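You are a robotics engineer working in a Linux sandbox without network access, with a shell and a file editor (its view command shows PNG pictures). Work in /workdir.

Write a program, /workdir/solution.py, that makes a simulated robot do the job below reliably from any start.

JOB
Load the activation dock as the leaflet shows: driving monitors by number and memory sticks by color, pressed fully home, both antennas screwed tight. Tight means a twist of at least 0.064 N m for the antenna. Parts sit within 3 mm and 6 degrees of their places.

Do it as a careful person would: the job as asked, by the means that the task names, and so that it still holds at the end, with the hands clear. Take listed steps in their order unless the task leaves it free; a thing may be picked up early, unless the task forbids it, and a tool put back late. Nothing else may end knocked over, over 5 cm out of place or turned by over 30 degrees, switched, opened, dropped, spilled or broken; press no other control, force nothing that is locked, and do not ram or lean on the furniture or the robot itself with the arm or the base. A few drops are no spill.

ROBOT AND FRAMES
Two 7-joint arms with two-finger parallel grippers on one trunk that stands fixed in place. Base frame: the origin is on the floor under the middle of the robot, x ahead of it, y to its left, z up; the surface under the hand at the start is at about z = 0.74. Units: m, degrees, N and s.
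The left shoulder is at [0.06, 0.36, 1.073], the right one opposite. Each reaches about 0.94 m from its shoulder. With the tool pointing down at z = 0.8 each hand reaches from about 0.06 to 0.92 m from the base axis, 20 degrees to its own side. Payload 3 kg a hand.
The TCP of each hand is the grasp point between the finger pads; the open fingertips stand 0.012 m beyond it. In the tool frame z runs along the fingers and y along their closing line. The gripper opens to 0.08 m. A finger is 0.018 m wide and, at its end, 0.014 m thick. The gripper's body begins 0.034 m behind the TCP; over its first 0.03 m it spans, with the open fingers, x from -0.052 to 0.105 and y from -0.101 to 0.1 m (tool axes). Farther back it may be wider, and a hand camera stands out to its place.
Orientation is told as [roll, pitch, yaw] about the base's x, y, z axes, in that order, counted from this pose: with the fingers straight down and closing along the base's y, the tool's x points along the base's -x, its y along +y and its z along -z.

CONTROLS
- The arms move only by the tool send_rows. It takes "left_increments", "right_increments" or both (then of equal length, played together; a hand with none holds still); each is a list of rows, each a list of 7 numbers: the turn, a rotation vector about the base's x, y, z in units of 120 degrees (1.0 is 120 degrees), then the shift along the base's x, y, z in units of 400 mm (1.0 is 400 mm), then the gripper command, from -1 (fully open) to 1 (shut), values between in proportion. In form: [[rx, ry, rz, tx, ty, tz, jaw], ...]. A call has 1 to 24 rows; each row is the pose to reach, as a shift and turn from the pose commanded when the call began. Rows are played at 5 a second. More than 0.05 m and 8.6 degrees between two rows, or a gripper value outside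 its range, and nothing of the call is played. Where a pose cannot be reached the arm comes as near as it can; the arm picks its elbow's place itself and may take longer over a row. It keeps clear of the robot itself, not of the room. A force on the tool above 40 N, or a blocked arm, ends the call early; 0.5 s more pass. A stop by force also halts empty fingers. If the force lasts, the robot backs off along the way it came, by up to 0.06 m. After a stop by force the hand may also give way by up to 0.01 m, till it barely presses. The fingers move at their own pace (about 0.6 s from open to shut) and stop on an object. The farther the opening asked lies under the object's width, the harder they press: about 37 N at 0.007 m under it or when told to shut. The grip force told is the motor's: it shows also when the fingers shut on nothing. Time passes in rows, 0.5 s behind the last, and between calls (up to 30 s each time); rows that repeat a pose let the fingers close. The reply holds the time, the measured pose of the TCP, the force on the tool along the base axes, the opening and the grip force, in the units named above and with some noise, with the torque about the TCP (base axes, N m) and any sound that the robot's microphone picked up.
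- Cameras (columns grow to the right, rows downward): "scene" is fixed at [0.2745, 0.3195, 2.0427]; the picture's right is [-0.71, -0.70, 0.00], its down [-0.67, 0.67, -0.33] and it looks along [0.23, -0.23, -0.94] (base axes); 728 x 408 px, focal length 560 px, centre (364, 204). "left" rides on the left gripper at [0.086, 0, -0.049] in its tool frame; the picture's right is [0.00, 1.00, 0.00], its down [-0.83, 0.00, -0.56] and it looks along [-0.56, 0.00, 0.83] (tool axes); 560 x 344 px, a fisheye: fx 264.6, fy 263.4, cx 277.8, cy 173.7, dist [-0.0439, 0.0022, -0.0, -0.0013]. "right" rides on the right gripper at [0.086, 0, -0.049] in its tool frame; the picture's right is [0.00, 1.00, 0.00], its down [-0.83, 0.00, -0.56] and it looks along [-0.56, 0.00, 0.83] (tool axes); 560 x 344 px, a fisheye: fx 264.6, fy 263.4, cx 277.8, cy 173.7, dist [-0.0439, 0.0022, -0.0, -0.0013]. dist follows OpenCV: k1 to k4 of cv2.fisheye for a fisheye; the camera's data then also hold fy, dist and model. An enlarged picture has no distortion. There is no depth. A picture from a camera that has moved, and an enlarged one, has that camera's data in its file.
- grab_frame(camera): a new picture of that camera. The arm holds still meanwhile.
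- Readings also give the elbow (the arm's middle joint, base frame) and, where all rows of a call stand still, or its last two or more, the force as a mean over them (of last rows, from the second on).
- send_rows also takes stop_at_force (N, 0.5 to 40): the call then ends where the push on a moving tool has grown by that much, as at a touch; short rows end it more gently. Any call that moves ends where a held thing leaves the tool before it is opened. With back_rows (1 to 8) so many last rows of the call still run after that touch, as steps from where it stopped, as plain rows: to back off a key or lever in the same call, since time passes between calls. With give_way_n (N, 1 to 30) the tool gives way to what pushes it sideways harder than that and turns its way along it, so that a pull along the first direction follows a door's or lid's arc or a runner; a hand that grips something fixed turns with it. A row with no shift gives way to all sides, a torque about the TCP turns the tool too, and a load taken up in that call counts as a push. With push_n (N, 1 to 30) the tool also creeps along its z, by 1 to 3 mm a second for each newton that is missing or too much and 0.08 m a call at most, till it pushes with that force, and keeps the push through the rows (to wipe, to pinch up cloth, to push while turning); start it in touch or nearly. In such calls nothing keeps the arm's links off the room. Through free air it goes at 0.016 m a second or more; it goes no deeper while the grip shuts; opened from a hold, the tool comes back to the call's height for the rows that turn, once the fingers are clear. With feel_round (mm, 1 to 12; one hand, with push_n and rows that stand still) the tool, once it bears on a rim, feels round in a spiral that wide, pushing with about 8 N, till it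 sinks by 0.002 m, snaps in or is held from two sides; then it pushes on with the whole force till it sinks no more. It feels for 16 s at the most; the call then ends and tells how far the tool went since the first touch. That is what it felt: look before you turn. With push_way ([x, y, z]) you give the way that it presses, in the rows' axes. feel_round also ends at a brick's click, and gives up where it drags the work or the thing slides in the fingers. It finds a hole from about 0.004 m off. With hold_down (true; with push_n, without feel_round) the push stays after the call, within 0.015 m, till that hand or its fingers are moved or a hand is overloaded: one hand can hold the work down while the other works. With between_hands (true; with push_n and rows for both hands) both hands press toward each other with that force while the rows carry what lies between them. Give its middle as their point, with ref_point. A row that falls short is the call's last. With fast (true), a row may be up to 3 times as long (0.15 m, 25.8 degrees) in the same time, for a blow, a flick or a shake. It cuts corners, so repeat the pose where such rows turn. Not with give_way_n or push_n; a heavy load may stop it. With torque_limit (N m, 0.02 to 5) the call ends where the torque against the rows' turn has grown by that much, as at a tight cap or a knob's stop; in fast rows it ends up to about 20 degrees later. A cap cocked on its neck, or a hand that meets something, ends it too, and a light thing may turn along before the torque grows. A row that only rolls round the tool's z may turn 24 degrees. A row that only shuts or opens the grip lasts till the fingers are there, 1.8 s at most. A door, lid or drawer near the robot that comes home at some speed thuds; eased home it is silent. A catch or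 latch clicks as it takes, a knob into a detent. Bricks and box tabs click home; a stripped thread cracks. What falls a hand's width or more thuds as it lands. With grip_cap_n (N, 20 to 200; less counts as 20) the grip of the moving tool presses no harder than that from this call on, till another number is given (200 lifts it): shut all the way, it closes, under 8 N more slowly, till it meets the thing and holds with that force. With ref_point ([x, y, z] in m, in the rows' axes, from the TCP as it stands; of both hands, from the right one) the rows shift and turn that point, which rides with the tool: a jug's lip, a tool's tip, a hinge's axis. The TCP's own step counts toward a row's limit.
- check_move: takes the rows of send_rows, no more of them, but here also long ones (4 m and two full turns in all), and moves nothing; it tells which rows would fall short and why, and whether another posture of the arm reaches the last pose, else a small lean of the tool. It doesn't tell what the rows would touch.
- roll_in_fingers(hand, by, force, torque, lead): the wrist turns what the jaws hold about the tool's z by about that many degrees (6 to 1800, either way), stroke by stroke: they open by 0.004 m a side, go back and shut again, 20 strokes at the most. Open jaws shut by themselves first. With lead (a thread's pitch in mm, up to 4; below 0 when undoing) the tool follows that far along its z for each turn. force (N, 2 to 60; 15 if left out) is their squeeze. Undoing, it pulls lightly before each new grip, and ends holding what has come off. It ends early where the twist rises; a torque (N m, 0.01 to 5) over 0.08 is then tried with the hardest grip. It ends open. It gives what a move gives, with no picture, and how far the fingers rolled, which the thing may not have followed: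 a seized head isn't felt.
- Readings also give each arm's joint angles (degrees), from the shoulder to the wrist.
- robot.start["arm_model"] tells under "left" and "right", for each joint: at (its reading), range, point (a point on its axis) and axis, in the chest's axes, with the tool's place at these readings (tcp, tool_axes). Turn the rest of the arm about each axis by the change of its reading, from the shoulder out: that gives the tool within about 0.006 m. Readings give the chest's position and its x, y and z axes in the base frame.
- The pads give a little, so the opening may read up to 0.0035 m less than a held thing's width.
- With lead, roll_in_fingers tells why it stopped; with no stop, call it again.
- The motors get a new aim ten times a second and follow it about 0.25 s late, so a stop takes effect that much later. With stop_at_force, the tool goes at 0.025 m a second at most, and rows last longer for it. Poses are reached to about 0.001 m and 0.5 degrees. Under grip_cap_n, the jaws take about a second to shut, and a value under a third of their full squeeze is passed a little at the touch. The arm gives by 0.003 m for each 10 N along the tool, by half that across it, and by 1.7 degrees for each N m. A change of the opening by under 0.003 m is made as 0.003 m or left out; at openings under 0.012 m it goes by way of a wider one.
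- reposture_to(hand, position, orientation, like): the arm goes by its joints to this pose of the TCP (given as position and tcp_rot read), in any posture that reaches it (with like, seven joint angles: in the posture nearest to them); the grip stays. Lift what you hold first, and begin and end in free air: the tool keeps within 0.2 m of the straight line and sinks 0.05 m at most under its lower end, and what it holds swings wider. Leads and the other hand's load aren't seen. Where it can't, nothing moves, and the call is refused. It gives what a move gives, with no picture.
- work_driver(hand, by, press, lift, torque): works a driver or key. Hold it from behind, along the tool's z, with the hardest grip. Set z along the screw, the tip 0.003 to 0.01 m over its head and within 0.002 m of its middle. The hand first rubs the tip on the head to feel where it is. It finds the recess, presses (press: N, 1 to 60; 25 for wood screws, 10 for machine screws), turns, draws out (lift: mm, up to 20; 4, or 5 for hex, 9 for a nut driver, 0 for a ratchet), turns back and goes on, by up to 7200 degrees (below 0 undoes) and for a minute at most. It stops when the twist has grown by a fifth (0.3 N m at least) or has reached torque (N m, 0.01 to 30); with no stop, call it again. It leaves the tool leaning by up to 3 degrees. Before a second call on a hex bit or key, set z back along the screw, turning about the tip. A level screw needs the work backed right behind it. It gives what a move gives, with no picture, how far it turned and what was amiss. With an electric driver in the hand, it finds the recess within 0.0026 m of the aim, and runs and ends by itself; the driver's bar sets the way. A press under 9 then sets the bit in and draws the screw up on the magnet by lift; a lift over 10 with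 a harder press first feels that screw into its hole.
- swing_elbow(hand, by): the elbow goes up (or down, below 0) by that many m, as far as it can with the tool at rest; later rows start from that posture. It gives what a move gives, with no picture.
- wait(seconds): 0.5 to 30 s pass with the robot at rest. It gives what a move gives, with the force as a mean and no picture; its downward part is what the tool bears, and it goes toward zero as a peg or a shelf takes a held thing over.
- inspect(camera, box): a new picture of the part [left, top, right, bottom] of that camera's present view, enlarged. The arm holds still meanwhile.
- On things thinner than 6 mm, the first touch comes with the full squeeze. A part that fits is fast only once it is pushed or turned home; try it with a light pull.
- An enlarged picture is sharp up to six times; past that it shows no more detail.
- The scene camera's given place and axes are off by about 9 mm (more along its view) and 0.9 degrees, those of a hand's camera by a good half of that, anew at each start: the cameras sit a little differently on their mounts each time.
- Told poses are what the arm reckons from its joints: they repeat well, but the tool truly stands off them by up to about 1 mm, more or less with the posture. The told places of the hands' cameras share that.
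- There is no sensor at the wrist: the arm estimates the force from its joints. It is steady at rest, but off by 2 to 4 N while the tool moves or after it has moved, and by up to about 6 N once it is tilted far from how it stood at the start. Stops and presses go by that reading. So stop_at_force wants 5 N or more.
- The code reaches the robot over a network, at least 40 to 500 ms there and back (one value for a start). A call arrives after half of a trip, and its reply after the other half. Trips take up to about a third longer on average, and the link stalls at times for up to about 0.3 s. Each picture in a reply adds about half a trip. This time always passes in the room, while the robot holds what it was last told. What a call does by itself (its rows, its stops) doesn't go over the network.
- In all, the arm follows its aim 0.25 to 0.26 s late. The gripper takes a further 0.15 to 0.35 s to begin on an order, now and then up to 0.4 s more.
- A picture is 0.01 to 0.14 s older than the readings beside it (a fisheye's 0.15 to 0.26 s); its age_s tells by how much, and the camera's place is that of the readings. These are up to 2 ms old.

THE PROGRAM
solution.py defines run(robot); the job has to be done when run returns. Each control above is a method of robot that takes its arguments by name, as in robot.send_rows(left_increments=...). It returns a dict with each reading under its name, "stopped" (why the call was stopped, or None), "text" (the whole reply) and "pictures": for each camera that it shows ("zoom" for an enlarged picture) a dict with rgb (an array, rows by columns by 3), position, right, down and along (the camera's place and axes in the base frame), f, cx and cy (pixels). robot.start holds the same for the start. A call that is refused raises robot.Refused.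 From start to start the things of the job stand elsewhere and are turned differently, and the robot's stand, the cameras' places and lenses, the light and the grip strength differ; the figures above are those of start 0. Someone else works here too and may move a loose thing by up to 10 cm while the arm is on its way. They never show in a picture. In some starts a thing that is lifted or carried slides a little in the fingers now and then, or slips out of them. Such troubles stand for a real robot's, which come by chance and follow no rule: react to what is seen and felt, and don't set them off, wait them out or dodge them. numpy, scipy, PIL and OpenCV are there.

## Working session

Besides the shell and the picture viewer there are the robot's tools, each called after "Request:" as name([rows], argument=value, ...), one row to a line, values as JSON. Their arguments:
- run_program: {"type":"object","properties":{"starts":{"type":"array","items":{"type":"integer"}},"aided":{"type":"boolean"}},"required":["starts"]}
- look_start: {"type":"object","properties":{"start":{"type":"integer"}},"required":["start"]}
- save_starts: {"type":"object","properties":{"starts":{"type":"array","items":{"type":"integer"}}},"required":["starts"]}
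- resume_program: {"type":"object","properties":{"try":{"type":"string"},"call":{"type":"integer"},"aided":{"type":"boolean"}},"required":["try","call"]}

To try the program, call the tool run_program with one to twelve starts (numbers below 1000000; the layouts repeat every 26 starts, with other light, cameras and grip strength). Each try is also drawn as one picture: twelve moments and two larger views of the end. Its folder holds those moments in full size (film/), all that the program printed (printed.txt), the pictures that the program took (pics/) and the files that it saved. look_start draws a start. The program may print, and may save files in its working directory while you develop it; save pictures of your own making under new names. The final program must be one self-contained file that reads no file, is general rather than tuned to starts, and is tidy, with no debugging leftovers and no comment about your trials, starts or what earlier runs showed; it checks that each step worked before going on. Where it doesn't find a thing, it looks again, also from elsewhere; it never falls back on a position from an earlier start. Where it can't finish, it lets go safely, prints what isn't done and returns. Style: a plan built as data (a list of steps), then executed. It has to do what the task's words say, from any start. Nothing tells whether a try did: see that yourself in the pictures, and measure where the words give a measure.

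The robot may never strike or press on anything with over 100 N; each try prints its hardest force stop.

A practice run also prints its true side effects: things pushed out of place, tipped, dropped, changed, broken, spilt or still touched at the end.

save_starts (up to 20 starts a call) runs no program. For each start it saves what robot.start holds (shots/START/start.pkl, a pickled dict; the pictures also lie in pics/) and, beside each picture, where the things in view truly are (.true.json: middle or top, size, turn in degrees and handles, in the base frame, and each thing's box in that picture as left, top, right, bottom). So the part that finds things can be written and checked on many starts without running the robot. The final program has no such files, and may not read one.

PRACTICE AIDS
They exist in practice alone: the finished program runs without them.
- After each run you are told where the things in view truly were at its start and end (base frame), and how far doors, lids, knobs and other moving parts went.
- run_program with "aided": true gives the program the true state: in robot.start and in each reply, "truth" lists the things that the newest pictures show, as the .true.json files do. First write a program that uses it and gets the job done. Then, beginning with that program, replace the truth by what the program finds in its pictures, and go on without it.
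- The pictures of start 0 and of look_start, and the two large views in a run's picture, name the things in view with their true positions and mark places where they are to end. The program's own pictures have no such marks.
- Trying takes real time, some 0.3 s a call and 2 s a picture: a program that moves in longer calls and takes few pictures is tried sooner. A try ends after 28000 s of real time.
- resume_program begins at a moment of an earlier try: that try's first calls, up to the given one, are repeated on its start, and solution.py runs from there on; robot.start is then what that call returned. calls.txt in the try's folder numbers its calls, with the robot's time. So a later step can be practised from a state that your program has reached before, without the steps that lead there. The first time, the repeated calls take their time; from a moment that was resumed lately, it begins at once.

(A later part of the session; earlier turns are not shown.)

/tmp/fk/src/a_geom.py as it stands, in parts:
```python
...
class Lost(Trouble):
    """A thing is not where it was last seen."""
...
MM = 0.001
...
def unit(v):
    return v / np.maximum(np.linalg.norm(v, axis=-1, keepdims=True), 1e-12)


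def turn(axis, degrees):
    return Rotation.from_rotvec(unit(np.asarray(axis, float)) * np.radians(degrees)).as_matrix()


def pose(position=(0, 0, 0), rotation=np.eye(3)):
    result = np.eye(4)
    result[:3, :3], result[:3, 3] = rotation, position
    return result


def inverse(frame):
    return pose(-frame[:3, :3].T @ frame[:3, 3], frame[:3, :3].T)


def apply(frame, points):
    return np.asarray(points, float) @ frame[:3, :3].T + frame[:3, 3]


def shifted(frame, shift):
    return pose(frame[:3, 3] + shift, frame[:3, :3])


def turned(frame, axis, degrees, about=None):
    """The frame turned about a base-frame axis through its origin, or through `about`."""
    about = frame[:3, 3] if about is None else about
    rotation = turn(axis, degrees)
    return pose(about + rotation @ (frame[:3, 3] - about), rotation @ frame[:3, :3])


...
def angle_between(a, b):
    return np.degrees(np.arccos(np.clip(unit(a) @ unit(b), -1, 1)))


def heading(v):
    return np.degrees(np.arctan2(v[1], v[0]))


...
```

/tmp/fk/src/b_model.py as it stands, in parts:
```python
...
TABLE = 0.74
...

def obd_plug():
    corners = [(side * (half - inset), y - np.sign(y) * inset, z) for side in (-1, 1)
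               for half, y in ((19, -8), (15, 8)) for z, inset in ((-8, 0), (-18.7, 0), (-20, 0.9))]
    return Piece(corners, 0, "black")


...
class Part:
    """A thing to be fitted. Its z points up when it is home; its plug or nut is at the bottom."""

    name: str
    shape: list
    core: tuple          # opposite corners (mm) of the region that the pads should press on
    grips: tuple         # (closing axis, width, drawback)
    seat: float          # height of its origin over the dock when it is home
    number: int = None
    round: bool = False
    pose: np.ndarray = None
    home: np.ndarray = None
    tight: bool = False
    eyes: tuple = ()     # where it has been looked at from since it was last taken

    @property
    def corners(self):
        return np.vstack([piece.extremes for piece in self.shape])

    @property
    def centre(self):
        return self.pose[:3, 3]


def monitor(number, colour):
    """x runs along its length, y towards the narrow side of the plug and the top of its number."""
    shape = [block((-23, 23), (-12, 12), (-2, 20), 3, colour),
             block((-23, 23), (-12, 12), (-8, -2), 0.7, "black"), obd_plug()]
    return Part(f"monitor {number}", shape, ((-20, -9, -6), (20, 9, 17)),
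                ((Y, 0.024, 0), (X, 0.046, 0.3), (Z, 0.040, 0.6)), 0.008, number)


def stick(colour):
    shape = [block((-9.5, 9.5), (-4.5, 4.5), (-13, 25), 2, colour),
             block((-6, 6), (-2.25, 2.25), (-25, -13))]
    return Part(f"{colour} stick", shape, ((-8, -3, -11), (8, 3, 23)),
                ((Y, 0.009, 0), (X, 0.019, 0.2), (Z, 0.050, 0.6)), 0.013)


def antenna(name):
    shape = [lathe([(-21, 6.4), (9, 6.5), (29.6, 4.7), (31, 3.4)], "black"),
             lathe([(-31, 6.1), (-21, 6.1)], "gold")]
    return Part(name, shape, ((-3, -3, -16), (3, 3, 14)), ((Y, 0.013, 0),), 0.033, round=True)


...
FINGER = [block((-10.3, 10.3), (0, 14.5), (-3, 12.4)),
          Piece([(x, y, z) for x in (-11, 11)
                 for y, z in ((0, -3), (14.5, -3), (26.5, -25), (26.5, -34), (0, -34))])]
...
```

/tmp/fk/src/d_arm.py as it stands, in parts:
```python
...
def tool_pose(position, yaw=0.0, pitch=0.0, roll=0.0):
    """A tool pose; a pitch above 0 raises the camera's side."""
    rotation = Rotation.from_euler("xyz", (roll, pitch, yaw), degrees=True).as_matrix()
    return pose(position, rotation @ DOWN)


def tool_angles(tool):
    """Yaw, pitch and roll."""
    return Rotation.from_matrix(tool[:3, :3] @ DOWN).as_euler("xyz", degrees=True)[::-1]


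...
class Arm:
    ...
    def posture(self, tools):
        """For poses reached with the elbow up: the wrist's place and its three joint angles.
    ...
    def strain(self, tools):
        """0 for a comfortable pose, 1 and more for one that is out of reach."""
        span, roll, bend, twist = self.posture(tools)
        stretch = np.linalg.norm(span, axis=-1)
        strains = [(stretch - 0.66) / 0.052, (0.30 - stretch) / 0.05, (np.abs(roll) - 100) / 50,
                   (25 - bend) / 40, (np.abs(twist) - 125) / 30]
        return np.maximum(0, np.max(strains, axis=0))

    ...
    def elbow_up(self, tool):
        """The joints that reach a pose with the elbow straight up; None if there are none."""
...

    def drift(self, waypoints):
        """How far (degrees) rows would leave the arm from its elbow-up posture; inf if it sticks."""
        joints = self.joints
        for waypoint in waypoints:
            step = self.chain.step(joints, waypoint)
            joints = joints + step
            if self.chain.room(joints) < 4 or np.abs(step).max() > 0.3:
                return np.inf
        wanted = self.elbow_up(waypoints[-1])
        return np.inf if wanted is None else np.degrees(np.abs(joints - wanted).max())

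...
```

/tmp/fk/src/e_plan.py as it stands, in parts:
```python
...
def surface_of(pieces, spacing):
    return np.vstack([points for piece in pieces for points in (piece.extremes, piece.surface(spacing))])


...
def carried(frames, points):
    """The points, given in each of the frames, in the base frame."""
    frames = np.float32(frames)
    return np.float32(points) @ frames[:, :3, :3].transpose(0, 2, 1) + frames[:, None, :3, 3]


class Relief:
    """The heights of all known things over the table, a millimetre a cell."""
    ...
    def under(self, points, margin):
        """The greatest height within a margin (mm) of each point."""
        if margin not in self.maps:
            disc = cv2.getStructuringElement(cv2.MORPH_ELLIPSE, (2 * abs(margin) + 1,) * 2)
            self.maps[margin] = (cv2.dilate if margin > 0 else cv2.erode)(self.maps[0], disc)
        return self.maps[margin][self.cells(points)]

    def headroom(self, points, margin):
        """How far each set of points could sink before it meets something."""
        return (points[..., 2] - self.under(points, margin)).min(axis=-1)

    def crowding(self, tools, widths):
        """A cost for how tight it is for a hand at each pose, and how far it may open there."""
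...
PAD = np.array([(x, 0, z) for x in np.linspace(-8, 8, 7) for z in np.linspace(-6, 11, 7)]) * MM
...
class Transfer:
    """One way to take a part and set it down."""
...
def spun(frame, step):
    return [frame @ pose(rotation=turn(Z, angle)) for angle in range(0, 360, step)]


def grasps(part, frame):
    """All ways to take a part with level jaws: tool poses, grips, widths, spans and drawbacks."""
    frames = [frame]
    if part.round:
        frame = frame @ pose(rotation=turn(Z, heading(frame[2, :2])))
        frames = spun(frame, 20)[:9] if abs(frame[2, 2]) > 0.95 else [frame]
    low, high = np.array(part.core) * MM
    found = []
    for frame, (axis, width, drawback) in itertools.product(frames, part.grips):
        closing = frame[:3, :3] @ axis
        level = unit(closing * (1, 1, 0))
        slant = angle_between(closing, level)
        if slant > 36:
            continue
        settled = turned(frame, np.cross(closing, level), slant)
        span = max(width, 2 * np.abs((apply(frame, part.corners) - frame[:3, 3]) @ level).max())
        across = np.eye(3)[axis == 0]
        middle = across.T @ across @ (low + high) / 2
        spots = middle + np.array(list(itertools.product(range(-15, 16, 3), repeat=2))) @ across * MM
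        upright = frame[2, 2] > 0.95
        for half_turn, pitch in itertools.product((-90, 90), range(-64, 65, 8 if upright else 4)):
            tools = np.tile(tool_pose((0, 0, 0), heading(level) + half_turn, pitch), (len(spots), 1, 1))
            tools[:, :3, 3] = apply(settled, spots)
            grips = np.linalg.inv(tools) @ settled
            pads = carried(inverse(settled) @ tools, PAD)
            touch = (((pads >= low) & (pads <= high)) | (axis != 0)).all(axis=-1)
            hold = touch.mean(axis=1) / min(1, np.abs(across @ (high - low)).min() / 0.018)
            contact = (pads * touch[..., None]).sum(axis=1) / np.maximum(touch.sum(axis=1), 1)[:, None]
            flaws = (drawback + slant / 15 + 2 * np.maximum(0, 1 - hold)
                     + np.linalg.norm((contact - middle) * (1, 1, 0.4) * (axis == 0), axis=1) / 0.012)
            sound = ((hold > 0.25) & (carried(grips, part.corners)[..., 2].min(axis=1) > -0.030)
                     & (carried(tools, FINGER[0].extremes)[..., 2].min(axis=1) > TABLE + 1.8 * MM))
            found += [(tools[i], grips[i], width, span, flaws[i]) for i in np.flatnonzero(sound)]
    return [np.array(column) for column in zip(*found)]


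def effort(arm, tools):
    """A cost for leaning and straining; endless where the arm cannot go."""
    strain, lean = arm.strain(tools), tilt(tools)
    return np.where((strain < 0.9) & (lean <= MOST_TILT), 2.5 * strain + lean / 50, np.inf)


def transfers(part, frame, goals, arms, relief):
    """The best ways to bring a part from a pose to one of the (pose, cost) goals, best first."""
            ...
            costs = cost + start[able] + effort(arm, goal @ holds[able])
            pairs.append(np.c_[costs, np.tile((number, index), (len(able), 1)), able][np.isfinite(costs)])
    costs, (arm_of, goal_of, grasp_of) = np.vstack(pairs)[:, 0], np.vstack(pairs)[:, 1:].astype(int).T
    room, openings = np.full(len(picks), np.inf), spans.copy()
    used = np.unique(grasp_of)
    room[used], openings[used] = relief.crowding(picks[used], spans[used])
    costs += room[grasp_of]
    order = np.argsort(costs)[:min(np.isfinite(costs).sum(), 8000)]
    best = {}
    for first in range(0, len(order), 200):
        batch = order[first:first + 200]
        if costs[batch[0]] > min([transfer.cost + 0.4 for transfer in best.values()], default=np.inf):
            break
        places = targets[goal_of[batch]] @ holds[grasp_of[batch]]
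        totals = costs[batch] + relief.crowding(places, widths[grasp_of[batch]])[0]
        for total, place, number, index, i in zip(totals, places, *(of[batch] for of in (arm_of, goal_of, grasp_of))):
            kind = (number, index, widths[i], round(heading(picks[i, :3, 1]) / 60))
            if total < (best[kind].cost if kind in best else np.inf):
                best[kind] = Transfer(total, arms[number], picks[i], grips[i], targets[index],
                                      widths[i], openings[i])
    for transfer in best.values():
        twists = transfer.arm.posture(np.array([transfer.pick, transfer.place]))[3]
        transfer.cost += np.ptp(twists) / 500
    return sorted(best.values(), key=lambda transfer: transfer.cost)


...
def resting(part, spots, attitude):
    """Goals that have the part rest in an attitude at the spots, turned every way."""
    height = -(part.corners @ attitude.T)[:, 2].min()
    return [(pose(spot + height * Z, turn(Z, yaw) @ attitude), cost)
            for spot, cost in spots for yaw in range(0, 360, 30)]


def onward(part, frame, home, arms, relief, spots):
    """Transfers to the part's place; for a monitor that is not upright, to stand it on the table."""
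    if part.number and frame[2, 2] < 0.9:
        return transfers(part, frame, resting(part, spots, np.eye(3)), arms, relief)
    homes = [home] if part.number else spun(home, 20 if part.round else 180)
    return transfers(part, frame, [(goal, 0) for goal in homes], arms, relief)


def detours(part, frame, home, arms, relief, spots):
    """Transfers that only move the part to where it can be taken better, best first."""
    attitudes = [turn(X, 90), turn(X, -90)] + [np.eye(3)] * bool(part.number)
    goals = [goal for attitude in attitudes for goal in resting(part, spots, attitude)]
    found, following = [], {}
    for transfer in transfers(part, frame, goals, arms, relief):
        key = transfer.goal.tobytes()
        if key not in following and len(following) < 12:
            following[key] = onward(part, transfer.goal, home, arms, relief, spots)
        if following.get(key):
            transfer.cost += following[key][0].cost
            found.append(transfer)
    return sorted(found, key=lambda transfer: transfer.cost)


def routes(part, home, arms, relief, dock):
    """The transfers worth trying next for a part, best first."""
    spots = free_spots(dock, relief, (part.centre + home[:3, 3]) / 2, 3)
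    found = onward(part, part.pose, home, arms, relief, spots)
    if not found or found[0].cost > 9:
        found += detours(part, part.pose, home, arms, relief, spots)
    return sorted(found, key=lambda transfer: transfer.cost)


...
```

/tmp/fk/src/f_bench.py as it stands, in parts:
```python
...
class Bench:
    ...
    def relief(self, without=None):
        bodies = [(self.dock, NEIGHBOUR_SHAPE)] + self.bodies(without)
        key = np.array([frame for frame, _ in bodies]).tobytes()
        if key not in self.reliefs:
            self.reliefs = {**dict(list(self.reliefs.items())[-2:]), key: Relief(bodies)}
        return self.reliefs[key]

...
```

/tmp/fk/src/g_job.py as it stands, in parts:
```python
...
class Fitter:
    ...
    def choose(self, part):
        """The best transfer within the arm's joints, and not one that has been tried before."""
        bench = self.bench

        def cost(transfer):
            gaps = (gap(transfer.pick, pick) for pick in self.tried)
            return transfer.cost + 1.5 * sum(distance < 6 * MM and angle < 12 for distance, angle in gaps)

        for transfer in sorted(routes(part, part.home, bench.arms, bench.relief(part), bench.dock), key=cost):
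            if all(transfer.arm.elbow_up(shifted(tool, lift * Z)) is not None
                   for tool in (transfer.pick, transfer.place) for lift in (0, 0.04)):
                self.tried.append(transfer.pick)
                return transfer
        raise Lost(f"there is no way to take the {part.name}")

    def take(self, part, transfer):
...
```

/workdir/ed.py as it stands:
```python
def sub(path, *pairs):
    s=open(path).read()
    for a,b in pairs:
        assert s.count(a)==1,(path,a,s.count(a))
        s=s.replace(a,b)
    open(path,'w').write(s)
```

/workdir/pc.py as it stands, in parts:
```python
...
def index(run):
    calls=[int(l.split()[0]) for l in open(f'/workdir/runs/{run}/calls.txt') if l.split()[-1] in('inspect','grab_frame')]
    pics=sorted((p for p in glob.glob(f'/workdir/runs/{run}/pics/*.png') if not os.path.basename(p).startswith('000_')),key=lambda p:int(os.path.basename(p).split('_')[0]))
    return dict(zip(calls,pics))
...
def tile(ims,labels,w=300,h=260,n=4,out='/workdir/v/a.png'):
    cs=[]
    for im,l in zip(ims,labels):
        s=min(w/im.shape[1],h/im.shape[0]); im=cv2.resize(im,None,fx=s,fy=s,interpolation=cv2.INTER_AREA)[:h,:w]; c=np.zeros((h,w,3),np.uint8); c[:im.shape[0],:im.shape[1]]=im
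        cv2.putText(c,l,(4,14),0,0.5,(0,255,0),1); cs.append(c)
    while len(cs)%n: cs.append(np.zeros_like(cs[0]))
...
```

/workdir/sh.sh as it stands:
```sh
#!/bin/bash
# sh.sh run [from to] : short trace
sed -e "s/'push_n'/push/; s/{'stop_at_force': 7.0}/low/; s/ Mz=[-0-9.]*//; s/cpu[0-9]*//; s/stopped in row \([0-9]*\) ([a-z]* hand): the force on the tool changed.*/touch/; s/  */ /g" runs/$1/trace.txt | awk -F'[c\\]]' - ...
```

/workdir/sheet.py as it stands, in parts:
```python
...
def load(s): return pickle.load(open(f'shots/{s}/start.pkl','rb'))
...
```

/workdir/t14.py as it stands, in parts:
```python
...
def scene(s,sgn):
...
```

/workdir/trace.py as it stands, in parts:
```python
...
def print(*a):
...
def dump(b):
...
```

```bash
cd /workdir; python - <<'E'
from ed import sub
sub('src/b_model.py',
('((-8, -3, -11), (8, 3, 23))','((-8, -4, -11), (8, 4, 23))'),
('((Y, 0.013, 0),), 0.033, round=True)','((Y, 0.013, 0), (Z, 0.062, 1.0)), 0.033,\n                round=True)'))
s=open('src/e_plan.py').read()
a=s.index('def grasps('); b=s.index('def effort(')
s=s[:a]+'''def grasps(part, frame):
    """All ways to take a part with level jaws: tool poses, grips, widths, spans and drawbacks."""
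    frames, upright = [frame], frame[2, 2] > 0.95
    if part.round:
        frame = frame @ pose(rotation=turn(Z, heading(frame[2, :2])))
        frames = spun(frame, 20)[:9] if abs(frame[2, 2]) > 0.95 else [frame]
    low, high = np.array(part.core) * MM
    floor = max(TABLE, apply(frame, part.corners)[:, 2].min() - 0.5 * MM) + 1.9 * MM
    found = []
    for frame, (axis, width, drawback) in itertools.product(frames, part.grips):
        closing = frame[:3, :3] @ axis
        level = unit(closing * (1, 1, 0))
        slant = angle_between(closing, level)
        if slant > 36:
            continue
        settled = turned(frame, np.cross(closing, level), slant)
        span = max(width, 2 * np.abs((apply(frame, part.corners) - frame[:3, 3]) @ level).max())
        across = np.eye(3)[axis == 0]
        middle = across.T @ across @ (low + high) / 2
        spots = middle + np.array(list(itertools.product(range(-15, 16, 3), repeat=2))) @ across * MM
        for half_turn, pitch in itertools.product((-90, 90), range(-64, 65, 8 if upright else 4)):
            tools = np.tile(tool_pose((0, 0, 0), heading(level) + half_turn, pitch), (len(spots), 1, 1))
            tools[:, :3, 3] = apply(settled, spots)
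            sunk = np.maximum(0, floor - carried(tools, FINGER[0].extremes)[..., 2].min(axis=1))
            tools[:, 2, 3] += sunk
            grips = np.linalg.inv(tools) @ settled
            pads = carried(inverse(settled) @ tools, PAD)
            touch = (((pads >= low) & (pads <= high)) | (axis != 0)).all(axis=-1)
            hold = touch.mean(axis=1) / min(1, np.abs(across @ (high - low)).min() / 0.018)
            contact = (pads * touch[..., None]).sum(axis=1) / np.maximum(touch.sum(axis=1), 1)[:, None]
            flaws = (drawback + slant / 15 + 2 * np.maximum(0, 1 - hold)
                     + np.linalg.norm((contact - middle) * (1, 1, 0.4) * (axis == 0), axis=1) / 0.012)
            sound = (hold > 0.2) & (sunk < 3 * MM) & (carried(grips, part.corners)[..., 2].min(axis=1) > -0.030)
            found += [(tools[i], grips[i], width, span, flaws[i]) for i in np.flatnonzero(sound)]
    return [np.array(column) for column in zip(*found)]


'''+s[b:]
a=s.index('def detours('); b=s.index('def routes(')
s=s[:a]+'''def detours(part, frame, home, arms, relief, spots):
    """Transfers that only move the part to where it can be taken better."""
    goals = [goal for attitude in part.rests for goal in resting(part, spots, attitude)]
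    found = []
    while len(found) < 8 and (batch := transfers(part, frame, goals, arms, relief)[:8]):
        for goal in np.unique([transfer.goal for transfer in batch], axis=0):
            goals = [other for other in goals if not np.array_equal(other[0], goal)]
            for following in onward(part, goal, home, arms, relief, spots)[:1]:
                found += [replace(transfer, cost=transfer.cost + following.cost)
                          for transfer in batch if np.array_equal(transfer.goal, goal)]
    return found


'''+s[b:]
open('src/e_plan.py','w').write(s)
sub('src/b_model.py',
('''    seat: float ''','''    rests: tuple         # the attitudes in which it may be laid on the table
    seat: float '''),
('''((Y, 0.024, 0), (X, 0.046, 0.3), (Z, 0.040, 0.6)), 0.008, number)''','''((Y, 0.024, 0), (X, 0.046, 0.3), (Z, 0.040, 0.6)), (np.eye(3), *ON_A_FACE), 0.008, number)'''),
('''(Z, 0.050, 0.6)), 0.013)''','''(Z, 0.050, 0.6)), ON_A_FACE + ON_AN_EDGE, 0.013)'''),
('''(Z, 0.062, 1.0)), 0.033,
                round=True)''','''(Z, 0.062, 1.0)),
                ON_AN_EDGE[:1], 0.033, round=True)'''),
('''def obd_plug():''','''ON_A_FACE, ON_AN_EDGE = (turn(X, 90), turn(X, -90)), (turn(Y, -90), turn(Y, 90))


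def obd_plug():'''))
E
cat > t30.py <<'E'
# dropped parts: can the planner get them home?
from t14 import *
from fake import Rob
def drop(rng,dock,fixed,others,p,near,sd):
    rel=Relief(fixed+others)
    for k in range(4000):
        att=[turn(X,90),turn(X,-90),turn(X,90),turn(Y,90),np.eye(3)][rng.integers(5 if p.number else 4 if not p.round else 2)]
        f=pose(near+rng.normal(0,sd+k*2e-5,3),turn(Z,rng.uniform(0,360))@att); pts=apply(f,surface_of(p.shape,3*MM))
        base=rel.under(f[:3,3],0); f[2,3]+=base-pts[:,2].min(); pts=apply(f,surface_of(p.shape,3*MM))
        if base<0.7745 and rel.headroom(pts,1)>-0.2*MM and f[0,3]>dock[0,3]-0.25 and f[1,3]<dock[1,3]+0.33: return f
def solve(p,rel,dock):
    o=[]
    for k in range(4):
        R=routes(p,p.home,arms,rel,dock)
        R=[t for t in R[:10] if all(t.arm.elbow_up(shifted(tool, lift * Z)) is not None for tool in (t.pick, t.place) for lift in (0, 0.04))]
        if not R: o.append('NONE'); break
        t=R[0]; a,b=tool_angles(t.pick)[1],tool_angles(t.place)[1]
        o.append(f"{t.arm.side[0]}{t.cost:.1f}w{t.width*1000:.0f}({a:.0f},{b:.0f})"); p.pose=t.goal
        if np.linalg.norm(t.goal[:3,3]-p.home[:3,3])<1e-4: break
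    return o
if __name__=='__main__':
  seed=int(sys.argv[1]); which=list(map(int,sys.argv[2].split(','))); rng=np.random.default_rng(seed); n=bad=0
  for s in range(26):
    dock,fixed,parts=scene(s,1 if seed%2 else -1)
    for i in which:
        p=parts[i]; p0=p.pose; others=[(q.home if j<i else q.pose,q.shape) for j,q in enumerate(parts) if q is not p]
        u=rng.random(); f=p.pose=drop(rng,dock,fixed,others,p,p0[:3,3]*u+(1-u)*p.home[:3,3],0.025); t0=time.time()
        o=solve(p,Relief(fixed+others),dock); n+=1; fail=o[-1]=='NONE' or len(o)==4; bad+=fail
        if fail or len(sys.argv)>3: print(s,p.name,(apply(inverse(dock),f[:3,3])*1000).round().astype(int),'dockx%.2f'%dock[0,3],'up',f[2,:3].round(),'>'.join(o),'%.0fs'%(time.time()-t0),flush=True)
        if fail: pickle.dump((dock,fixed,others,p,f),open(f'/tmp/no_{seed}_{s}_{i}.pkl','wb'))
        p.pose=p0
  print(bad,'of',n)
E
OMP_NUM_THREADS=1 timeout 560 python t30.py 1 6,7 v > /tmp/f1.txt &  OMP_NUM_THREADS=1 timeout 560 python t30.py 2 8,9 v | cut -c1-130; wait; cut -c1-130 /tmp/f1.txt
```

```text
0 antenna [143  10   6] dockx0.69 up [0. 1. 0.] r6.2w13(-24,66) 0s
0 antenna [-231    9   -8] dockx0.69 up [0. 1. 0.] l3.5w13(-24,66) 0s
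1 antenna [237 -73  -8] dockx0.71 up [ 0. -1.  0.] r3.5w13(36,-54) 0s
1 antenna [-211   45   -8] dockx0.71 up [0. 1. 0.] l3.6w13(-24,66) 0s
2 antenna [327 -12  -8] dockx0.68 up [0. 1. 0.] r6.0w13(0,0)>r3.3w13(44,-46) 2s
2 antenna [-152   95  -27] dockx0.68 up [ 0. -1.  0.] l7.8w13(4,4)>l3.4w13(44,-46) 4s
3 antenna [204  25 -27] dockx0.77 up [0. 1. 0.] r5.1w13(4,4)>r3.2w13(44,-46) 3s
3 antenna [-227   39   -8] dockx0.77 up [ 0. -1.  0.] l4.6w13(-32,58) 0s
4 antenna [209  -2  -8] dockx0.63 up [0. 1. 0.] r5.8w13(40,-50) 0s
4 antenna [-208   69   -8] dockx0.63 up [0. 1. 0.] l3.7w13(-24,66) 0s
5 antenna [225  48  -8] dockx0.62 up [ 0. -1.  0.] r3.5w13(-24,66) 0s
5 antenna [-183   79   -8] dockx0.62 up [ 0. -1.  0.] l3.6w13(-24,66) 0s
6 antenna [114  65   6] dockx0.63 up [ 0. -1.  0.] r5.7w13(-24,66) 0s
6 antenna [-265  -29   -8] dockx0.63 up [ 0. -1.  0.] l3.5w13(-24,66) 0s
7 antenna [225  33  -8] dockx0.72 up [ 0. -1.  0.] r3.6w13(44,-46) 0s
7 antenna [-218   10   -8] dockx0.72 up [0. 1. 0.] l4.5w13(0,0)>l3.3w13(44,-46) 3s
8 antenna [141  21   6] dockx0.69 up [ 0. -1.  0.] r5.1w13(-24,66) 0s
8 antenna [-277   -3   -8] dockx0.69 up [0. 1. 0.] l3.4w13(-24,66) 0s
9 antenna [258 -82  -8] dockx0.73 up [ 0. -1.  0.] r4.1w13(-24,66) 0s
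9 antenna [-191   80   -8] dockx0.73 up [ 0. -1.  0.] l3.9w13(-28,62) 0s
10 antenna [200  12 -27] dockx0.74 up [ 0. -1.  0.] r6.3w13(-20,-20)>r3.2w13(36,-54) 2s
10 antenna [-162   97  -27] dockx0.74 up [ 0. -1.  0.] NONE 0s
11 antenna [181  39 -27] dockx0.68 up [ 0. -1.  0.] r4.3w13(-4,-4)>r3.3w13(44,-46) 2s
11 antenna [-205  107  -27] dockx0.68 up [ 0. -1.  0.] l6.2w13(0,0)>l3.3w13(44,-46) 3s
12 antenna [225 -58 -27] dockx0.79 up [0. 1. 0.] r4.6w13(-28,62) 0s
12 antenna [-239  -20   -8] dockx0.79 up [ 0. -1.  0.] l6.3w13(-24,66) 0s
13 antenna [297  14  -8] dockx0.64 up [0. 1. 0.] r6.4w13(4,4)>r3.4w13(44,-46) 2s
13 antenna [-227   -2   -8] dockx0.64 up [ 0. -1.  0.] l3.9w13(-24,66) 0s
14 antenna [166   7 -27] dockx0.67 up [0. 1. 0.] r7.7w62(-8,-8)>r3.1w13(-28,62) 2s
14 antenna [-210  -11   -8] dockx0.67 up [ 0. -1.  0.] l7.5w13(40,-50) 0s
15 antenna [185 -21  -8] dockx0.62 up [0. 1. 0.] r7.0w13(8,8)>l4.1w13(44,-46) 2s
15 antenna [-124   -7    6] dockx0.62 up [ 0. -1.  0.] l7.5w62(4,4)>l3.3w13(44,-46) 2s
16 antenna [276 -14  -8] dockx0.73 up [ 0. -1.  0.] r5.2w13(-24,66) 0s
16 antenna [-145   58    6] dockx0.73 up [0. 1. 0.] l4.7w13(32,-58) 0s
17 antenna [235 -49  -8] dockx0.69 up [ 0. -1.  0.] r3.9w13(-24,66) 0s
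17 antenna [-292   15   -8] dockx0.69 up [0. 1. 0.] l3.7w13(-40,50) 0s
18 antenna [234  68  -8] dockx0.63 up [ 0. -1.  0.] r3.6w13(40,-50) 0s
18 antenna [-237   42   -8] dockx0.63 up [ 0. -1.  0.] l3.5w13(-24,66) 0s
19 antenna [282  64  -8] dockx0.73 up [ 0. -1.  0.] r8.1w13(-24,66) 0s
19 antenna [-147   31    6] dockx0.73 up [0. 1. 0.] l4.8w13(0,0)>l3.3w13(44,-46) 2s
20 antenna [259  -6  -8] dockx0.72 up [0. 1. 0.] r3.3w13(44,-46) 0s
20 antenna [-212   15   -8] dockx0.72 up [0. 1. 0.] l5.4w13(-24,66) 0s
21 antenna [143  25   6] dockx0.69 up [0. 1. 0.] r4.4w13(-24,66) 0s
21 antenna [-211   15   -8] dockx0.69 up [ 0. -1.  0.] l4.5w13(0,0)>l3.3w13(44,-46) 3s
22 antenna [124  13   6] dockx0.72 up [0. 1. 0.] r5.6w13(48,-42) 0s
22 antenna [-118    2    6] dockx0.72 up [ 0. -1.  0.] l5.0w13(0,0)>l3.2w13(36,-54) 2s
23 antenna [201  18  -8] dockx0.77 up [ 0. -1.  0.] r4.8w13(-4,-4)>r3.3w13(44,-46) 3s
23 antenna [-235  -56  -27] dockx0.77 up [0. 1. 0.] l3.3w13(-28,62) 0s
24 antenna [268 -29  -8] dockx0.73 up [0. 1. 0.] r5.8w13(40,-50) 0s
24 antenna [-222    4   -8] dockx0.73 up [ 0. -1.  0.] l6.0w13(4,4)>l3.2w13(-28,62) 3s
25 antenna [205   4  -8] dockx0.63 up [ 0. -1.  0.] r3.4w13(-24,66) 0s
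25 antenna [-314   72   -8] dockx0.63 up [0. 1. 0.] l5.3w13(-28,62) 0s
1 of 52
0 purple stick [119 -67   9] dockx0.69 up [-1.  0.  0.] NONE 0s
0 pink stick [-226  -70   -5] dockx0.69 up [-1.  0.  0.] l5.7w9(4,4)>r4.6w9(-28,62) 4s
1 purple stick [  96 -103  -24] dockx0.71 up [-1.  0.  0.] r5.2w9(0,0)>l3.1w9(-28,62) 4s
1 pink stick [31  1  4] dockx0.71 up [ 0. -1.  0.] NONE 1s
2 purple stick [-21 -63   9] dockx0.68 up [-1.  0.  0.] r5.5w9(-4,-4)>l3.1w9(-24,66) 4s
2 pink stick [-203   27   -5] dockx0.68 up [-1.  0.  0.] l4.8w9(4,4)>r3.6w9(48,-42) 4s
3 purple stick [-98 -58   9] dockx0.77 up [-1.  0.  0.] l3.9w9(-36,54) 0s
3 pink stick [-96  -8   4] dockx0.77 up [0. 1. 0.] l7.6w50(0,0)>l4.5w19(-28,62) 2s
4 purple stick [230 -71  -5] dockx0.63 up [-1.  0.  0.] l5.7w9(4,4)>l4.4w9(-28,62) 6s
4 pink stick [-202  -38  -10] dockx0.63 up [ 0. -1.  0.] l9.2w50(4,4)>l6.2w19(-28,62) 3s
5 purple stick [-69 -72   4] dockx0.62 up [0. 1. 0.] r4.3w19(64,-26) 0s
5 pink stick [-41  -5   9] dockx0.62 up [-1.  0.  0.] r7.1w50(4,4)>r3.6w9(48,-42) 5s
6 purple stick [-71 -59   4] dockx0.63 up [ 0. -1.  0.] r8.8w50(0,0)>r6.0w19(-24,66) 2s
6 pink stick [-168  -37  -29] dockx0.63 up [ 0. -1.  0.] l10.5w50(16,16)>r6.4w19(-28,62) 2s
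7 purple stick [14 -1  4] dockx0.72 up [0. 1. 0.] l13.1w50(0,0)>r4.7w19(-28,62) 1s
7 pink stick [-65 -66   4] dockx0.72 up [0. 1. 0.] l8.9w50(0,0)>l6.7w19(48,-42) 2s
8 purple stick [ 38 -65   4] dockx0.69 up [ 0. -1.  0.] r9.8w50(0,0)>r4.9w19(-24,66) 1s
8 pink stick [-62  -7   4] dockx0.69 up [ 0. -1.  0.] l7.7w50(0,0)>l5.1w19(-24,66) 2s
9 purple stick [-57 -64   4] dockx0.73 up [ 0. -1.  0.] l9.5w50(4,4)>r6.2w19(40,-50) 3s
9 pink stick [ 15 -57   9] dockx0.73 up [-1.  0.  0.] r8.5w50(0,0)>r5.8w9(52,-38) 3s
10 purple stick [-114  -52    4] dockx0.74 up [0. 1. 0.] l8.3w50(0,0)>r5.9w19(-28,62) 2s
10 pink stick [-56 -69   9] dockx0.74 up [-1.  0.  0.] l5.4w50(0,0)>r3.7w9(-24,66) 2s
11 purple stick [177 -75 -24] dockx0.68 up [-1.  0.  0.] r4.9w9(0,0)>NONE 4s
11 pink stick [128 -36   9] dockx0.68 up [-1.  0.  0.] l5.3w9(4,4)>r4.0w9(48,-42) 2s
12 purple stick [ 31 -17   9] dockx0.79 up [-1.  0.  0.] l8.6w9(-4,-4)>l3.6w9(-24,66) 3s
12 pink stick [115 -34   4] dockx0.79 up [0. 1. 0.] l9.0w50(0,0)>r5.2w19(-28,62) 2s
13 purple stick [13  6  9] dockx0.64 up [-1.  0.  0.] NONE 1s
13 pink stick [-69 -99 -29] dockx0.64 up [ 0. -1.  0.] l6.2w19(-24,66) 0s
14 purple stick [286 -21 -10] dockx0.67 up [0. 1. 0.] r9.0w19(0,0)>r6.4w19(-24,66) 4s
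14 pink stick [-184  -24  -10] dockx0.67 up [ 0. -1.  0.] l7.7w19(0,0)>l5.7w19(-28,62) 2s
15 purple stick [106 -59   4] dockx0.62 up [ 0. -1.  0.] r6.6w19(0,0)>r4.7w19(-32,58) 3s
15 pink stick [83 -8  9] dockx0.62 up [-1.  0.  0.] l5.5w50(0,0)>r3.6w9(48,-42) 4s
16 purple stick [243 -74  -5] dockx0.73 up [-1.  0.  0.] r4.9w9(0,0)>l3.8w9(-28,62) 6s
16 pink stick [  68 -103  -29] dockx0.73 up [0. 1. 0.] NONE 1s
17 purple stick [  67 -138  -24] dockx0.69 up [-1.  0.  0.] r5.0w9(0,0)>NONE 8s
17 pink stick [-69 -72   4] dockx0.69 up [0. 1. 0.] l4.9w19(64,-26) 0s
18 purple stick [ 70 -66   4] dockx0.63 up [0. 1. 0.] r7.2w50(0,0)>r4.6w19(-28,62) 1s
18 pink stick [-125  -69    4] dockx0.63 up [ 0. -1.  0.] r6.6w19(0,0)>l4.9w19(-28,62) 3s
19 purple stick [-117  -63    4] dockx0.73 up [0. 1. 0.] l7.0w19(0,0)>r5.3w19(-28,62) 2s
19 pink stick [-280 -114  -10] dockx0.73 up [ 0. -1.  0.] l7.4w19(0,0)>l5.8w19(-24,66) 2s
20 purple stick [ 146 -152  -24] dockx0.72 up [-1.  0.  0.] l4.1w9(0,0)>l3.6w9(-32,58) 4s
20 pink stick [-203  -66  -10] dockx0.72 up [0. 1. 0.] l6.4w19(0,0)>l4.8w19(-28,62) 2s
21 purple stick [195 -38 -29] dockx0.69 up [0. 1. 0.] r7.4w50(0,0)>r5.2w19(-24,66) 2s
21 pink stick [-213  -21  -10] dockx0.69 up [0. 1. 0.] l8.6w50(0,0)>l6.0w19(-28,62) 2s
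22 purple stick [-70  -4   4] dockx0.72 up [ 0. -1.  0.] l9.0w50(0,0)>l6.1w19(-28,62) 2s
22 pink stick [-70   6   4] dockx0.72 up [0. 1. 0.] l8.6w50(-4,-4)>l5.7w19(-24,66) 2s
23 purple stick [113 -43   9] dockx0.77 up [-1.  0.  0.] l3.6w9(-24,66) 0s
23 pink stick [-155 -117  -29] dockx0.77 up [0. 1. 0.] l6.9w19(0,0)>l5.3w19(-28,62) 2s
24 purple stick [164 -70 -24] dockx0.73 up [-1.  0.  0.] r5.3w50(0,0)>l3.1w9(-28,62) 5s
24 pink stick [ 12 -65   9] dockx0.73 up [-1.  0.  0.] l7.6w9(-4,-4)>r3.5w9(-28,62) 4s
25 purple stick [ 19 -90 -24] dockx0.63 up [-1.  0.  0.] r6.4w50(12,12)>l3.6w9(48,-42) 4s
25 pink stick [-80 -71   9] dockx0.63 up [-1.  0.  0.] r8.1w9(40,-50) 0s
6 of 52
```

```bash
cd /workdir; cat > t31.py <<'E'
from t30 import *
for f in sys.argv[1:]:
    dock,fixed,others,p,fr=pickle.load(open(f,'rb')); p.pose=fr; rel=Relief(fixed+others); print(f,p.name,apply(inverse(dock),fr[:3,3])*1000,'axis',heading(dock[:3,:3].T@fr[:3,2]).round())
    for k in range(2):
        picks,grips,w,spans,fl=grasps(p,p.pose); c,o=rel.crowding(picks,spans); e=np.min([effort(a,picks) for a in arms],axis=0)
        print('  grasps',len(picks),'free',np.isfinite(c).sum(),'reach',np.isfinite(c+e).sum())
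        R=routes(p,p.home,arms,rel,dock)
        for t in R[:4]: print('   ',t.arm.side,'%.1f'%t.cost,tool_angles(t.pick)[:2],tool_angles(t.place)[:2],t.goal[:3,3],[t.arm.elbow_up(shifted(tool, lift * Z)) is not None for tool in (t.pick, t.place) for lift in (0, 0.04)])
        if not R: break
        p.pose=R[0].goal
E
ls /tmp/no_*; OMP_NUM_THREADS=1 python t31.py /tmp/no_*
```

```text
/tmp/no_1_0_6.pkl
/tmp/no_1_11_6.pkl
/tmp/no_1_13_6.pkl
/tmp/no_1_16_7.pkl
/tmp/no_1_17_6.pkl
/tmp/no_1_1_7.pkl
/tmp/no_2_10_9.pkl
/tmp/no_1_0_6.pkl purple stick [118.52 -67.22   9.5 ] axis -118.0
  grasps 4276 free 2395 reach 2218
    left 3.6 [-27.6 -32. ] [90. 58.] [0.65 0.21 0.79] [False, True, True, True]
  grasps 5544 free 2550 reach 2404
    left 0.4 [-90.  -8.] [-90.  -8.] [0.65 0.21 0.79] [True, True, True, True]
    left 0.7 [90. 16.] [90. 16.] [0.65 0.21 0.79] [True, True, True, True]
    left 0.9 [-180.    0.] [-180.    0.] [0.65 0.21 0.79] [True, True, True, True]
    left 0.9 [0. 0.] [0. 0.] [0.65 0.21 0.79] [True, True, True, True]
/tmp/no_1_11_6.pkl purple stick [177.28 -75.28 -24.5 ] axis -0.0
  grasps 4192 free 946 reach 946
    right 4.9 [89.81  0.  ] [-0.  0.] [0.51 0.08 0.75] [True, True, True, True]
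    right 5.0 [89.81  0.  ] [-0.  0.] [0.51 0.02 0.75] [True, True, True, True]
    right 6.2 [89.81  0.  ] [60.  0.] [0.51 0.02 0.75] [True, True, True, True]
    right 6.2 [89.81  0.  ] [60.  0.] [0.51 0.08 0.75] [True, True, True, True]
  grasps 4192 free 2473 reach 2412
    left 4.1 [ -0. -24.] [90. 66.] [0.65 0.17 0.79] [False, True, True, True]
/tmp/no_1_13_6.pkl purple stick [13.17  6.03  9.5 ] axis -141.0
  grasps 4276 free 0 reach 0
/tmp/no_1_16_7.pkl pink stick [  68.16 -103.31  -29.5 ] axis 48.0
  grasps 1202 free 0 reach 0
/tmp/no_1_17_6.pkl purple stick [  67.1  -137.81  -24.5 ] axis -40.0
  grasps 4192 free 1945 reach 1793
    right 5.0 [50.44  0.  ] [-0.  0.] [0.52 0.08 0.75] [True, True, True, True]
    right 5.2 [50.44  0.  ] [-0.  0.] [0.52 0.02 0.75] [True, True, True, True]
    left 5.6 [50.44  4.  ] [-60.   4.] [0.52 0.08 0.75] [True, True, True, True]
    left 5.6 [50.44  4.  ] [-60.   4.] [0.52 0.02 0.75] [True, True, True, True]
  grasps 4192 free 2473 reach 2413
    left 4.5 [ -0. -24.] [90. 66.] [0.65 0.17 0.79] [False, True, True, True]
/tmp/no_1_1_7.pkl pink stick [30.96  1.06  4.5 ] axis 15.0
  grasps 1364 free 0 reach 0
/tmp/no_2_10_9.pkl antenna [-162.4    96.93  -27.5 ] axis -23.0
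  grasps 1624 free 525 reach 0
```

```bash
cd /workdir; cat > t32.py <<'E'
from t30 import *
a=arms[0]; print(np.degrees(a.chain.ranges).T)
rng=np.random.default_rng(0); bad=[]
for k in range(3000):
    T=tool_pose((rng.uniform(0.42,0.88),rng.uniform(-0.3,0.42),rng.uniform(0.75,0.85)),rng.uniform(-180,180),rng.uniform(-66,66))
    if a.strain(T)<0.9 and a.elbow_up(T) is None:
        sp,r,b,t=a.posture(T); bad.append([*T[:3,3],*tool_angles(T)[:2],np.linalg.norm(sp),r,b,t,a.strain(T)])
print(len(bad)); print(np.array(bad)[:25])
print(a.posture(tool_pose((0.51,0.08,0.758),0,-24)))
E
python t32.py
```

```text
[[-164.  -99. -164.    6. -164.  -33. -209.]
 [ 164.   99.  164.  174.  164.  179.  119.]]
0
[]
(array([ 0.44, -0.24, -0.09]), np.float64(64.27834375884501), np.float64(12.466728751219549), np.float64(135.1835069369307))
```

```bash
cd /workdir; cat > t32.py <<'E'
from t30 import *
a=arms[0]
for x in np.arange(0.49,0.54,0.005):
    T=tool_pose((x,0.08,0.758),0,-24); q=a.elbow_up(T); print(round(x,3),np.array(a.posture(T)[1:]),a.strain(T).round(2),None if q is None else np.degrees(q).round())
rng=np.random.default_rng(0); bad=[]; n=0
for k in range(30000):
    T=tool_pose((rng.uniform(0.42,0.88),rng.uniform(-0.3,0.42),rng.uniform(0.75,0.85)),rng.uniform(-180,180),rng.uniform(-66,66))
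    sp,r,b,t=a.posture(T)
    if a.strain(T)<0.9 and b<25:
        n+=1
        if a.elbow_up(T) is None: bad.append([*T[:3,3],*tool_angles(T)[:2],np.linalg.norm(sp),r,b,t,a.strain(T)])
print(len(bad),n); print(np.array(bad)[:12])
E
python t32.py
```

```text
0.49 [ 70.95  12.38 143.23] 0.61 None
0.495 [ 69.27  12.39 141.2 ] 0.54 None
0.5 [ 67.6   12.4  139.18] 0.47 None
0.505 [ 65.93  12.43 137.17] 0.41 None
0.51 [ 64.28  12.47 135.18] 0.34 None
0.515 [ 62.65  12.51 133.22] 0.31 [ 26.  33.   0. 126. -94.  10. 118.]
0.52 [ 61.04  12.57 131.28] 0.31 [ 26.  33.   0. 125. -93.  10. 117.]
0.525 [ 59.47  12.63 129.37] 0.31 [ 26.  34.   0. 125. -92.  10. 116.]
0.53 [ 57.93  12.7  127.5 ] 0.31 [ 26.  34.   0. 124. -91.  10. 115.]
0.535 [ 56.44  12.78 125.68] 0.31 [ 25.  35.   0. 123. -90.  10. 113.]
0.54 [ 54.98  12.86 123.89] 0.3 [ 25.  35.   0. 123. -89.  10. 112.]
56 2975
[[   0.63    0.1     0.77  -17.66  -24.91    0.49  -26.82   -7.94   26.13    0.82]
 [   0.6    -0.21    0.79  132.18   38.07    0.63 -115.77    4.46  104.02    0.51]
 [   0.64    0.41    0.84   -1.08  -27.63    0.55   -2.12   12.67   42.05    0.31]
 [   0.73   -0.07    0.85  -37.89  -44.45    0.61   28.32  -10.19   68.02    0.88]
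 [   0.62   -0.19    0.76  133.16   38.37    0.63   31.61   -7.3  -108.43    0.81]
 [   0.81   -0.02    0.75  -22.64  -44.58    0.67  -32.49   -7.38   16.75    0.81]
 [   0.75   -0.07    0.78  137.19   39.13    0.7   -10.94   19.68 -149.83    0.86]
 [   0.49   -0.02    0.75  -52.9   -22.05    0.44   24.12  -10.98   57.61    0.9 ]
 [   0.8     0.34    0.76  172.09   30.87    0.68   -1.35   19.96 -137.04    0.4 ]
 [   0.46    0.21    0.78  177.81   12.2     0.32  -29.01   -8.24 -144.95    0.83]
 [   0.57   -0.27    0.81  119.52   38.78    0.69   -8.93   16.2  -146.67    0.72]
 [   0.51    0.16    0.85  146.87   22.87    0.35   41.34   -9.69 -109.45    0.87]]
```

```bash
cd /workdir; python - <<'E'
from ed import sub
sub('src/d_arm.py',
('''    def drift(self, waypoints):''','''    def reaches(self, *tools):
        """Whether the arm can stand at each of the poses and a little above it."""
        return all(self.strain(tool) == 0 or self.elbow_up(shifted(tool, lift * Z)) is not None
                   for tool in tools for lift in (0, 0.04))

    def drift(self, waypoints):'''))
s=open('src/e_plan.py').read()
a=s.index('    best = {}\n'); b=s.index('    for transfer in best.values():')
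s=s[:a]+'''    best = {}
    for batch in np.split(order, range(200, len(order), 200)):
        if not len(batch) or costs[batch[0]] > min([t.cost for t in best.values()], default=np.inf) + 0.4:
            break
        places = targets[goal_of[batch]] @ holds[grasp_of[batch]]
        costs[batch] += relief.crowding(places, widths[grasp_of[batch]])[0]
        for pair in batch[np.argsort(costs[batch])]:
            arm, goal, i = arms[arm_of[pair]], targets[goal_of[pair]], grasp_of[pair]
            kind = (arm.side, goal_of[pair], widths[i], round(heading(picks[i, :3, 1]) / 60))
            better = costs[pair] < (best[kind].cost if kind in best else np.inf)
            if better and arm.reaches(picks[i], goal @ holds[i]):
                best[kind] = Transfer(costs[pair], arm, picks[i], grips[i], goal, widths[i], openings[i])
'''+s[b:]
open('src/e_plan.py','w').write(s)
sub('src/g_job.py',
('''        """The best transfer within the arm's joints, and not one that has been tried before."""''','''        """The best transfer, but rather not one that has been tried before."""'''),
('''        for transfer in sorted(routes(part, part.home, bench.arms, bench.relief(part), bench.dock), key=cost):
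            if all(transfer.arm.elbow_up(shifted(tool, lift * Z)) is not None
                   for tool in (transfer.pick, transfer.place) for lift in (0, 0.04)):
                self.tried.append(transfer.pick)
                return transfer
        raise Lost(f"there is no way to take the {part.name}")
''','''        transfer = min(routes(part, part.home, bench.arms, bench.relief(part), bench.dock), key=cost, default=None)
        if transfer is None:
            raise Lost(f"there is no way to take the {part.name}")
        self.tried.append(transfer.pick)
        return transfer
'''))
E
rm /tmp/no_*; OMP_NUM_THREADS=1 timeout 560 python t30.py 3 0,1,2,3,4,5 > /tmp/f1.txt &  OMP_NUM_THREADS=1 timeout 560 python t30.py 4 0,1,2,3,4,5 | cut -c1-150; wait; cut -c1-150 /tmp/f1.txt
```

```text
4 monitor 3 [  -5 -124  -11] dockx0.63 up [-1.  0.  0.] NONE 2s
13 monitor 3 [181 103 -11] dockx0.64 up [-1.  0.  0.] NONE 2s
22 monitor 5 [-182   46  -11] dockx0.72 up [-1.  0.  0.] NONE 1s
22 monitor 6 [173  25 -11] dockx0.72 up [-1.  0.  0.] NONE 1s
24 monitor 3 [  48 -104  -11] dockx0.73 up [-1.  0.  0.] NONE 1s
5 of 156
8 monitor 4 [ 22 132 -11] dockx0.69 up [-1.  0.  0.] NONE 1s
15 monitor 3 [-88 114 -11] dockx0.62 up [-1.  0.  0.] NONE 1s
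18 monitor 6 [176   2 -11] dockx0.63 up [-1.  0.  0.] NONE 1s
20 monitor 3 [-78  94 -11] dockx0.72 up [-1.  0.  0.] NONE 1s
22 monitor 6 [-84 137 -22] dockx0.72 up [0. 1. 0.] NONE 0s
5 of 156
```

```bash
cd /workdir; python - <<'E'
from ed import sub
sub('src/b_model.py',('(np.eye(3), *ON_A_FACE), 0.008, number)','\n                (np.eye(3), *ON_A_FACE, *ON_AN_EDGE), 0.008, number)'))
s=open('src/b_model.py').read().replace(', \n',',\n'); open('src/b_model.py','w').write(s)
E
cat > t33.py <<'E'
from t30 import *
for f in sys.argv[1:]:
    dock,fixed,others,p,fr=pickle.load(open(f,'rb')); q=monitor(1,'red') if p.number else antenna('a') if p.round else stick('pink'); q.home=p.home; q.pose=fr; t0=time.time()
    print(f,p.name,(apply(inverse(dock),fr[:3,3])*1000).round(),'axis',heading(dock[:3,:3].T@fr[:3,2]).round(),'>'.join(solve(q,Relief(fixed+others),dock)),'%.0fs'%(time.time()-t0))
E
OMP_NUM_THREADS=1 python t33.py /tmp/no_3* > /tmp/f1.txt & OMP_NUM_THREADS=1 python t33.py /tmp/no_4*; wait; cat /tmp/f1.txt;  W=200 ./sh.sh 024_start75 175 260 | grep "examine\|PRINT\|survey"
```

```text
/tmp/no_4_13_2.pkl monitor 3 [181. 103. -11.] axis -5.0 r4.3w24(4,4)>r3.1w24(-36,54)>l0.1w24(0,0) 13s
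/tmp/no_4_22_4.pkl monitor 5 [-182.   46.  -11.] axis -164.0 l4.5w24(0,0)>l2.9w24(-36,54)>r2.3w46(-8,-8) 16s
/tmp/no_4_22_5.pkl monitor 6 [173.  25. -11.] axis -82.0 r5.2w40(0,0)>l2.9w24(52,-38)>l1.5w24(-8,-8) 7s
/tmp/no_4_24_2.pkl monitor 3 [  48. -104.  -11.] axis 105.0 l3.8w24(4,4)>r2.9w24(52,-38)>l1.4w24(16,16) 13s
/tmp/no_4_4_2.pkl monitor 3 [  -5. -124.  -11.] axis 103.0 l3.8w24(4,4)>r2.9w24(-36,54)>r0.3w24(0,0) 16s
/tmp/no_3_15_2.pkl monitor 3 [-88. 114. -11.] axis 6.0 l5.0w40(4,4)>r3.0w24(-36,54)>r0.3w24(0,0) 6s
/tmp/no_3_18_5.pkl monitor 6 [176.   2. -11.] axis -116.0 r6.3w40(0,0)>l2.9w24(52,-38)>r0.2w24(0,0) 8s
/tmp/no_3_20_2.pkl monitor 3 [-78.  94. -11.] axis 106.0 l8.4w24(12,12)>l2.9w24(-36,54)>r1.8w24(24,24) 9s
/tmp/no_3_22_5.pkl monitor 6 [-84. 137. -22.] axis -164.0 NONE 1s
/tmp/no_3_8_3.pkl monitor 4 [ 22. 132. -11.] axis 134.0 l9.2w40(-8,-8)>r2.8w24(-36,54)>l0.5w24(8,8) 10s
[323 c176] survey fix4 monitor 2:[520, -21, 759]l2 monitor 3:[838, -190, 767]l4 monitor 4:[570, 111, 759]l1 monitor 5:[664, 286, 767]l4 monitor 6:[628, -11, 759]l2 ple stick:[732, -236, 772]l0 ink sti
[339 c181] examine monitor 2 r a=0.85 [520.9 -20.7 760. ] err=[ 0.9 1.3 -0. ] tilt=0.0/0 misfit=[254.9 -22. 161.7] 
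[359 c192] PRINT a part slipped out of the left hand
[412 c222] survey fix4 monitor 2:[635, 29, 764]l63 monitor 3:[838, -190, 767]l4 monitor 4:[570, 111, 759]l1 monitor 5:[664, 286, 767]l4 monitor 6:[628, -11, 759]l2 ple stick:[732, -236, 772]l0 ink sti
[426 c226] examine monitor 2 r a=0.74 [636. 28.7 765.7] err=[1. 1.7 0.7] tilt=64.2/64 misfit=[131.9 -16.3 143.9] 
[426 c226] PRINT there is no way to take the monitor 2
[477 c255] survey fix4 monitor 2:[636, 29, 766]l64 monitor 3:[838, -190, 767]l4 monitor 4:[570, 111, 759]l1 monitor 5:[664, 286, 767]l4 monitor 6:[628, -11, 759]l2 ple stick:[732, -236, 772]l0 ink sti
[487 c259] examine monitor 2 l a=0.87 [636. 28.4 766. ] err=[1. 1.4 1. ] tilt=63.9/64 misfit=[132. -16. 143.7] 
[487 c259] PRINT there is no way to take the monitor 2
```

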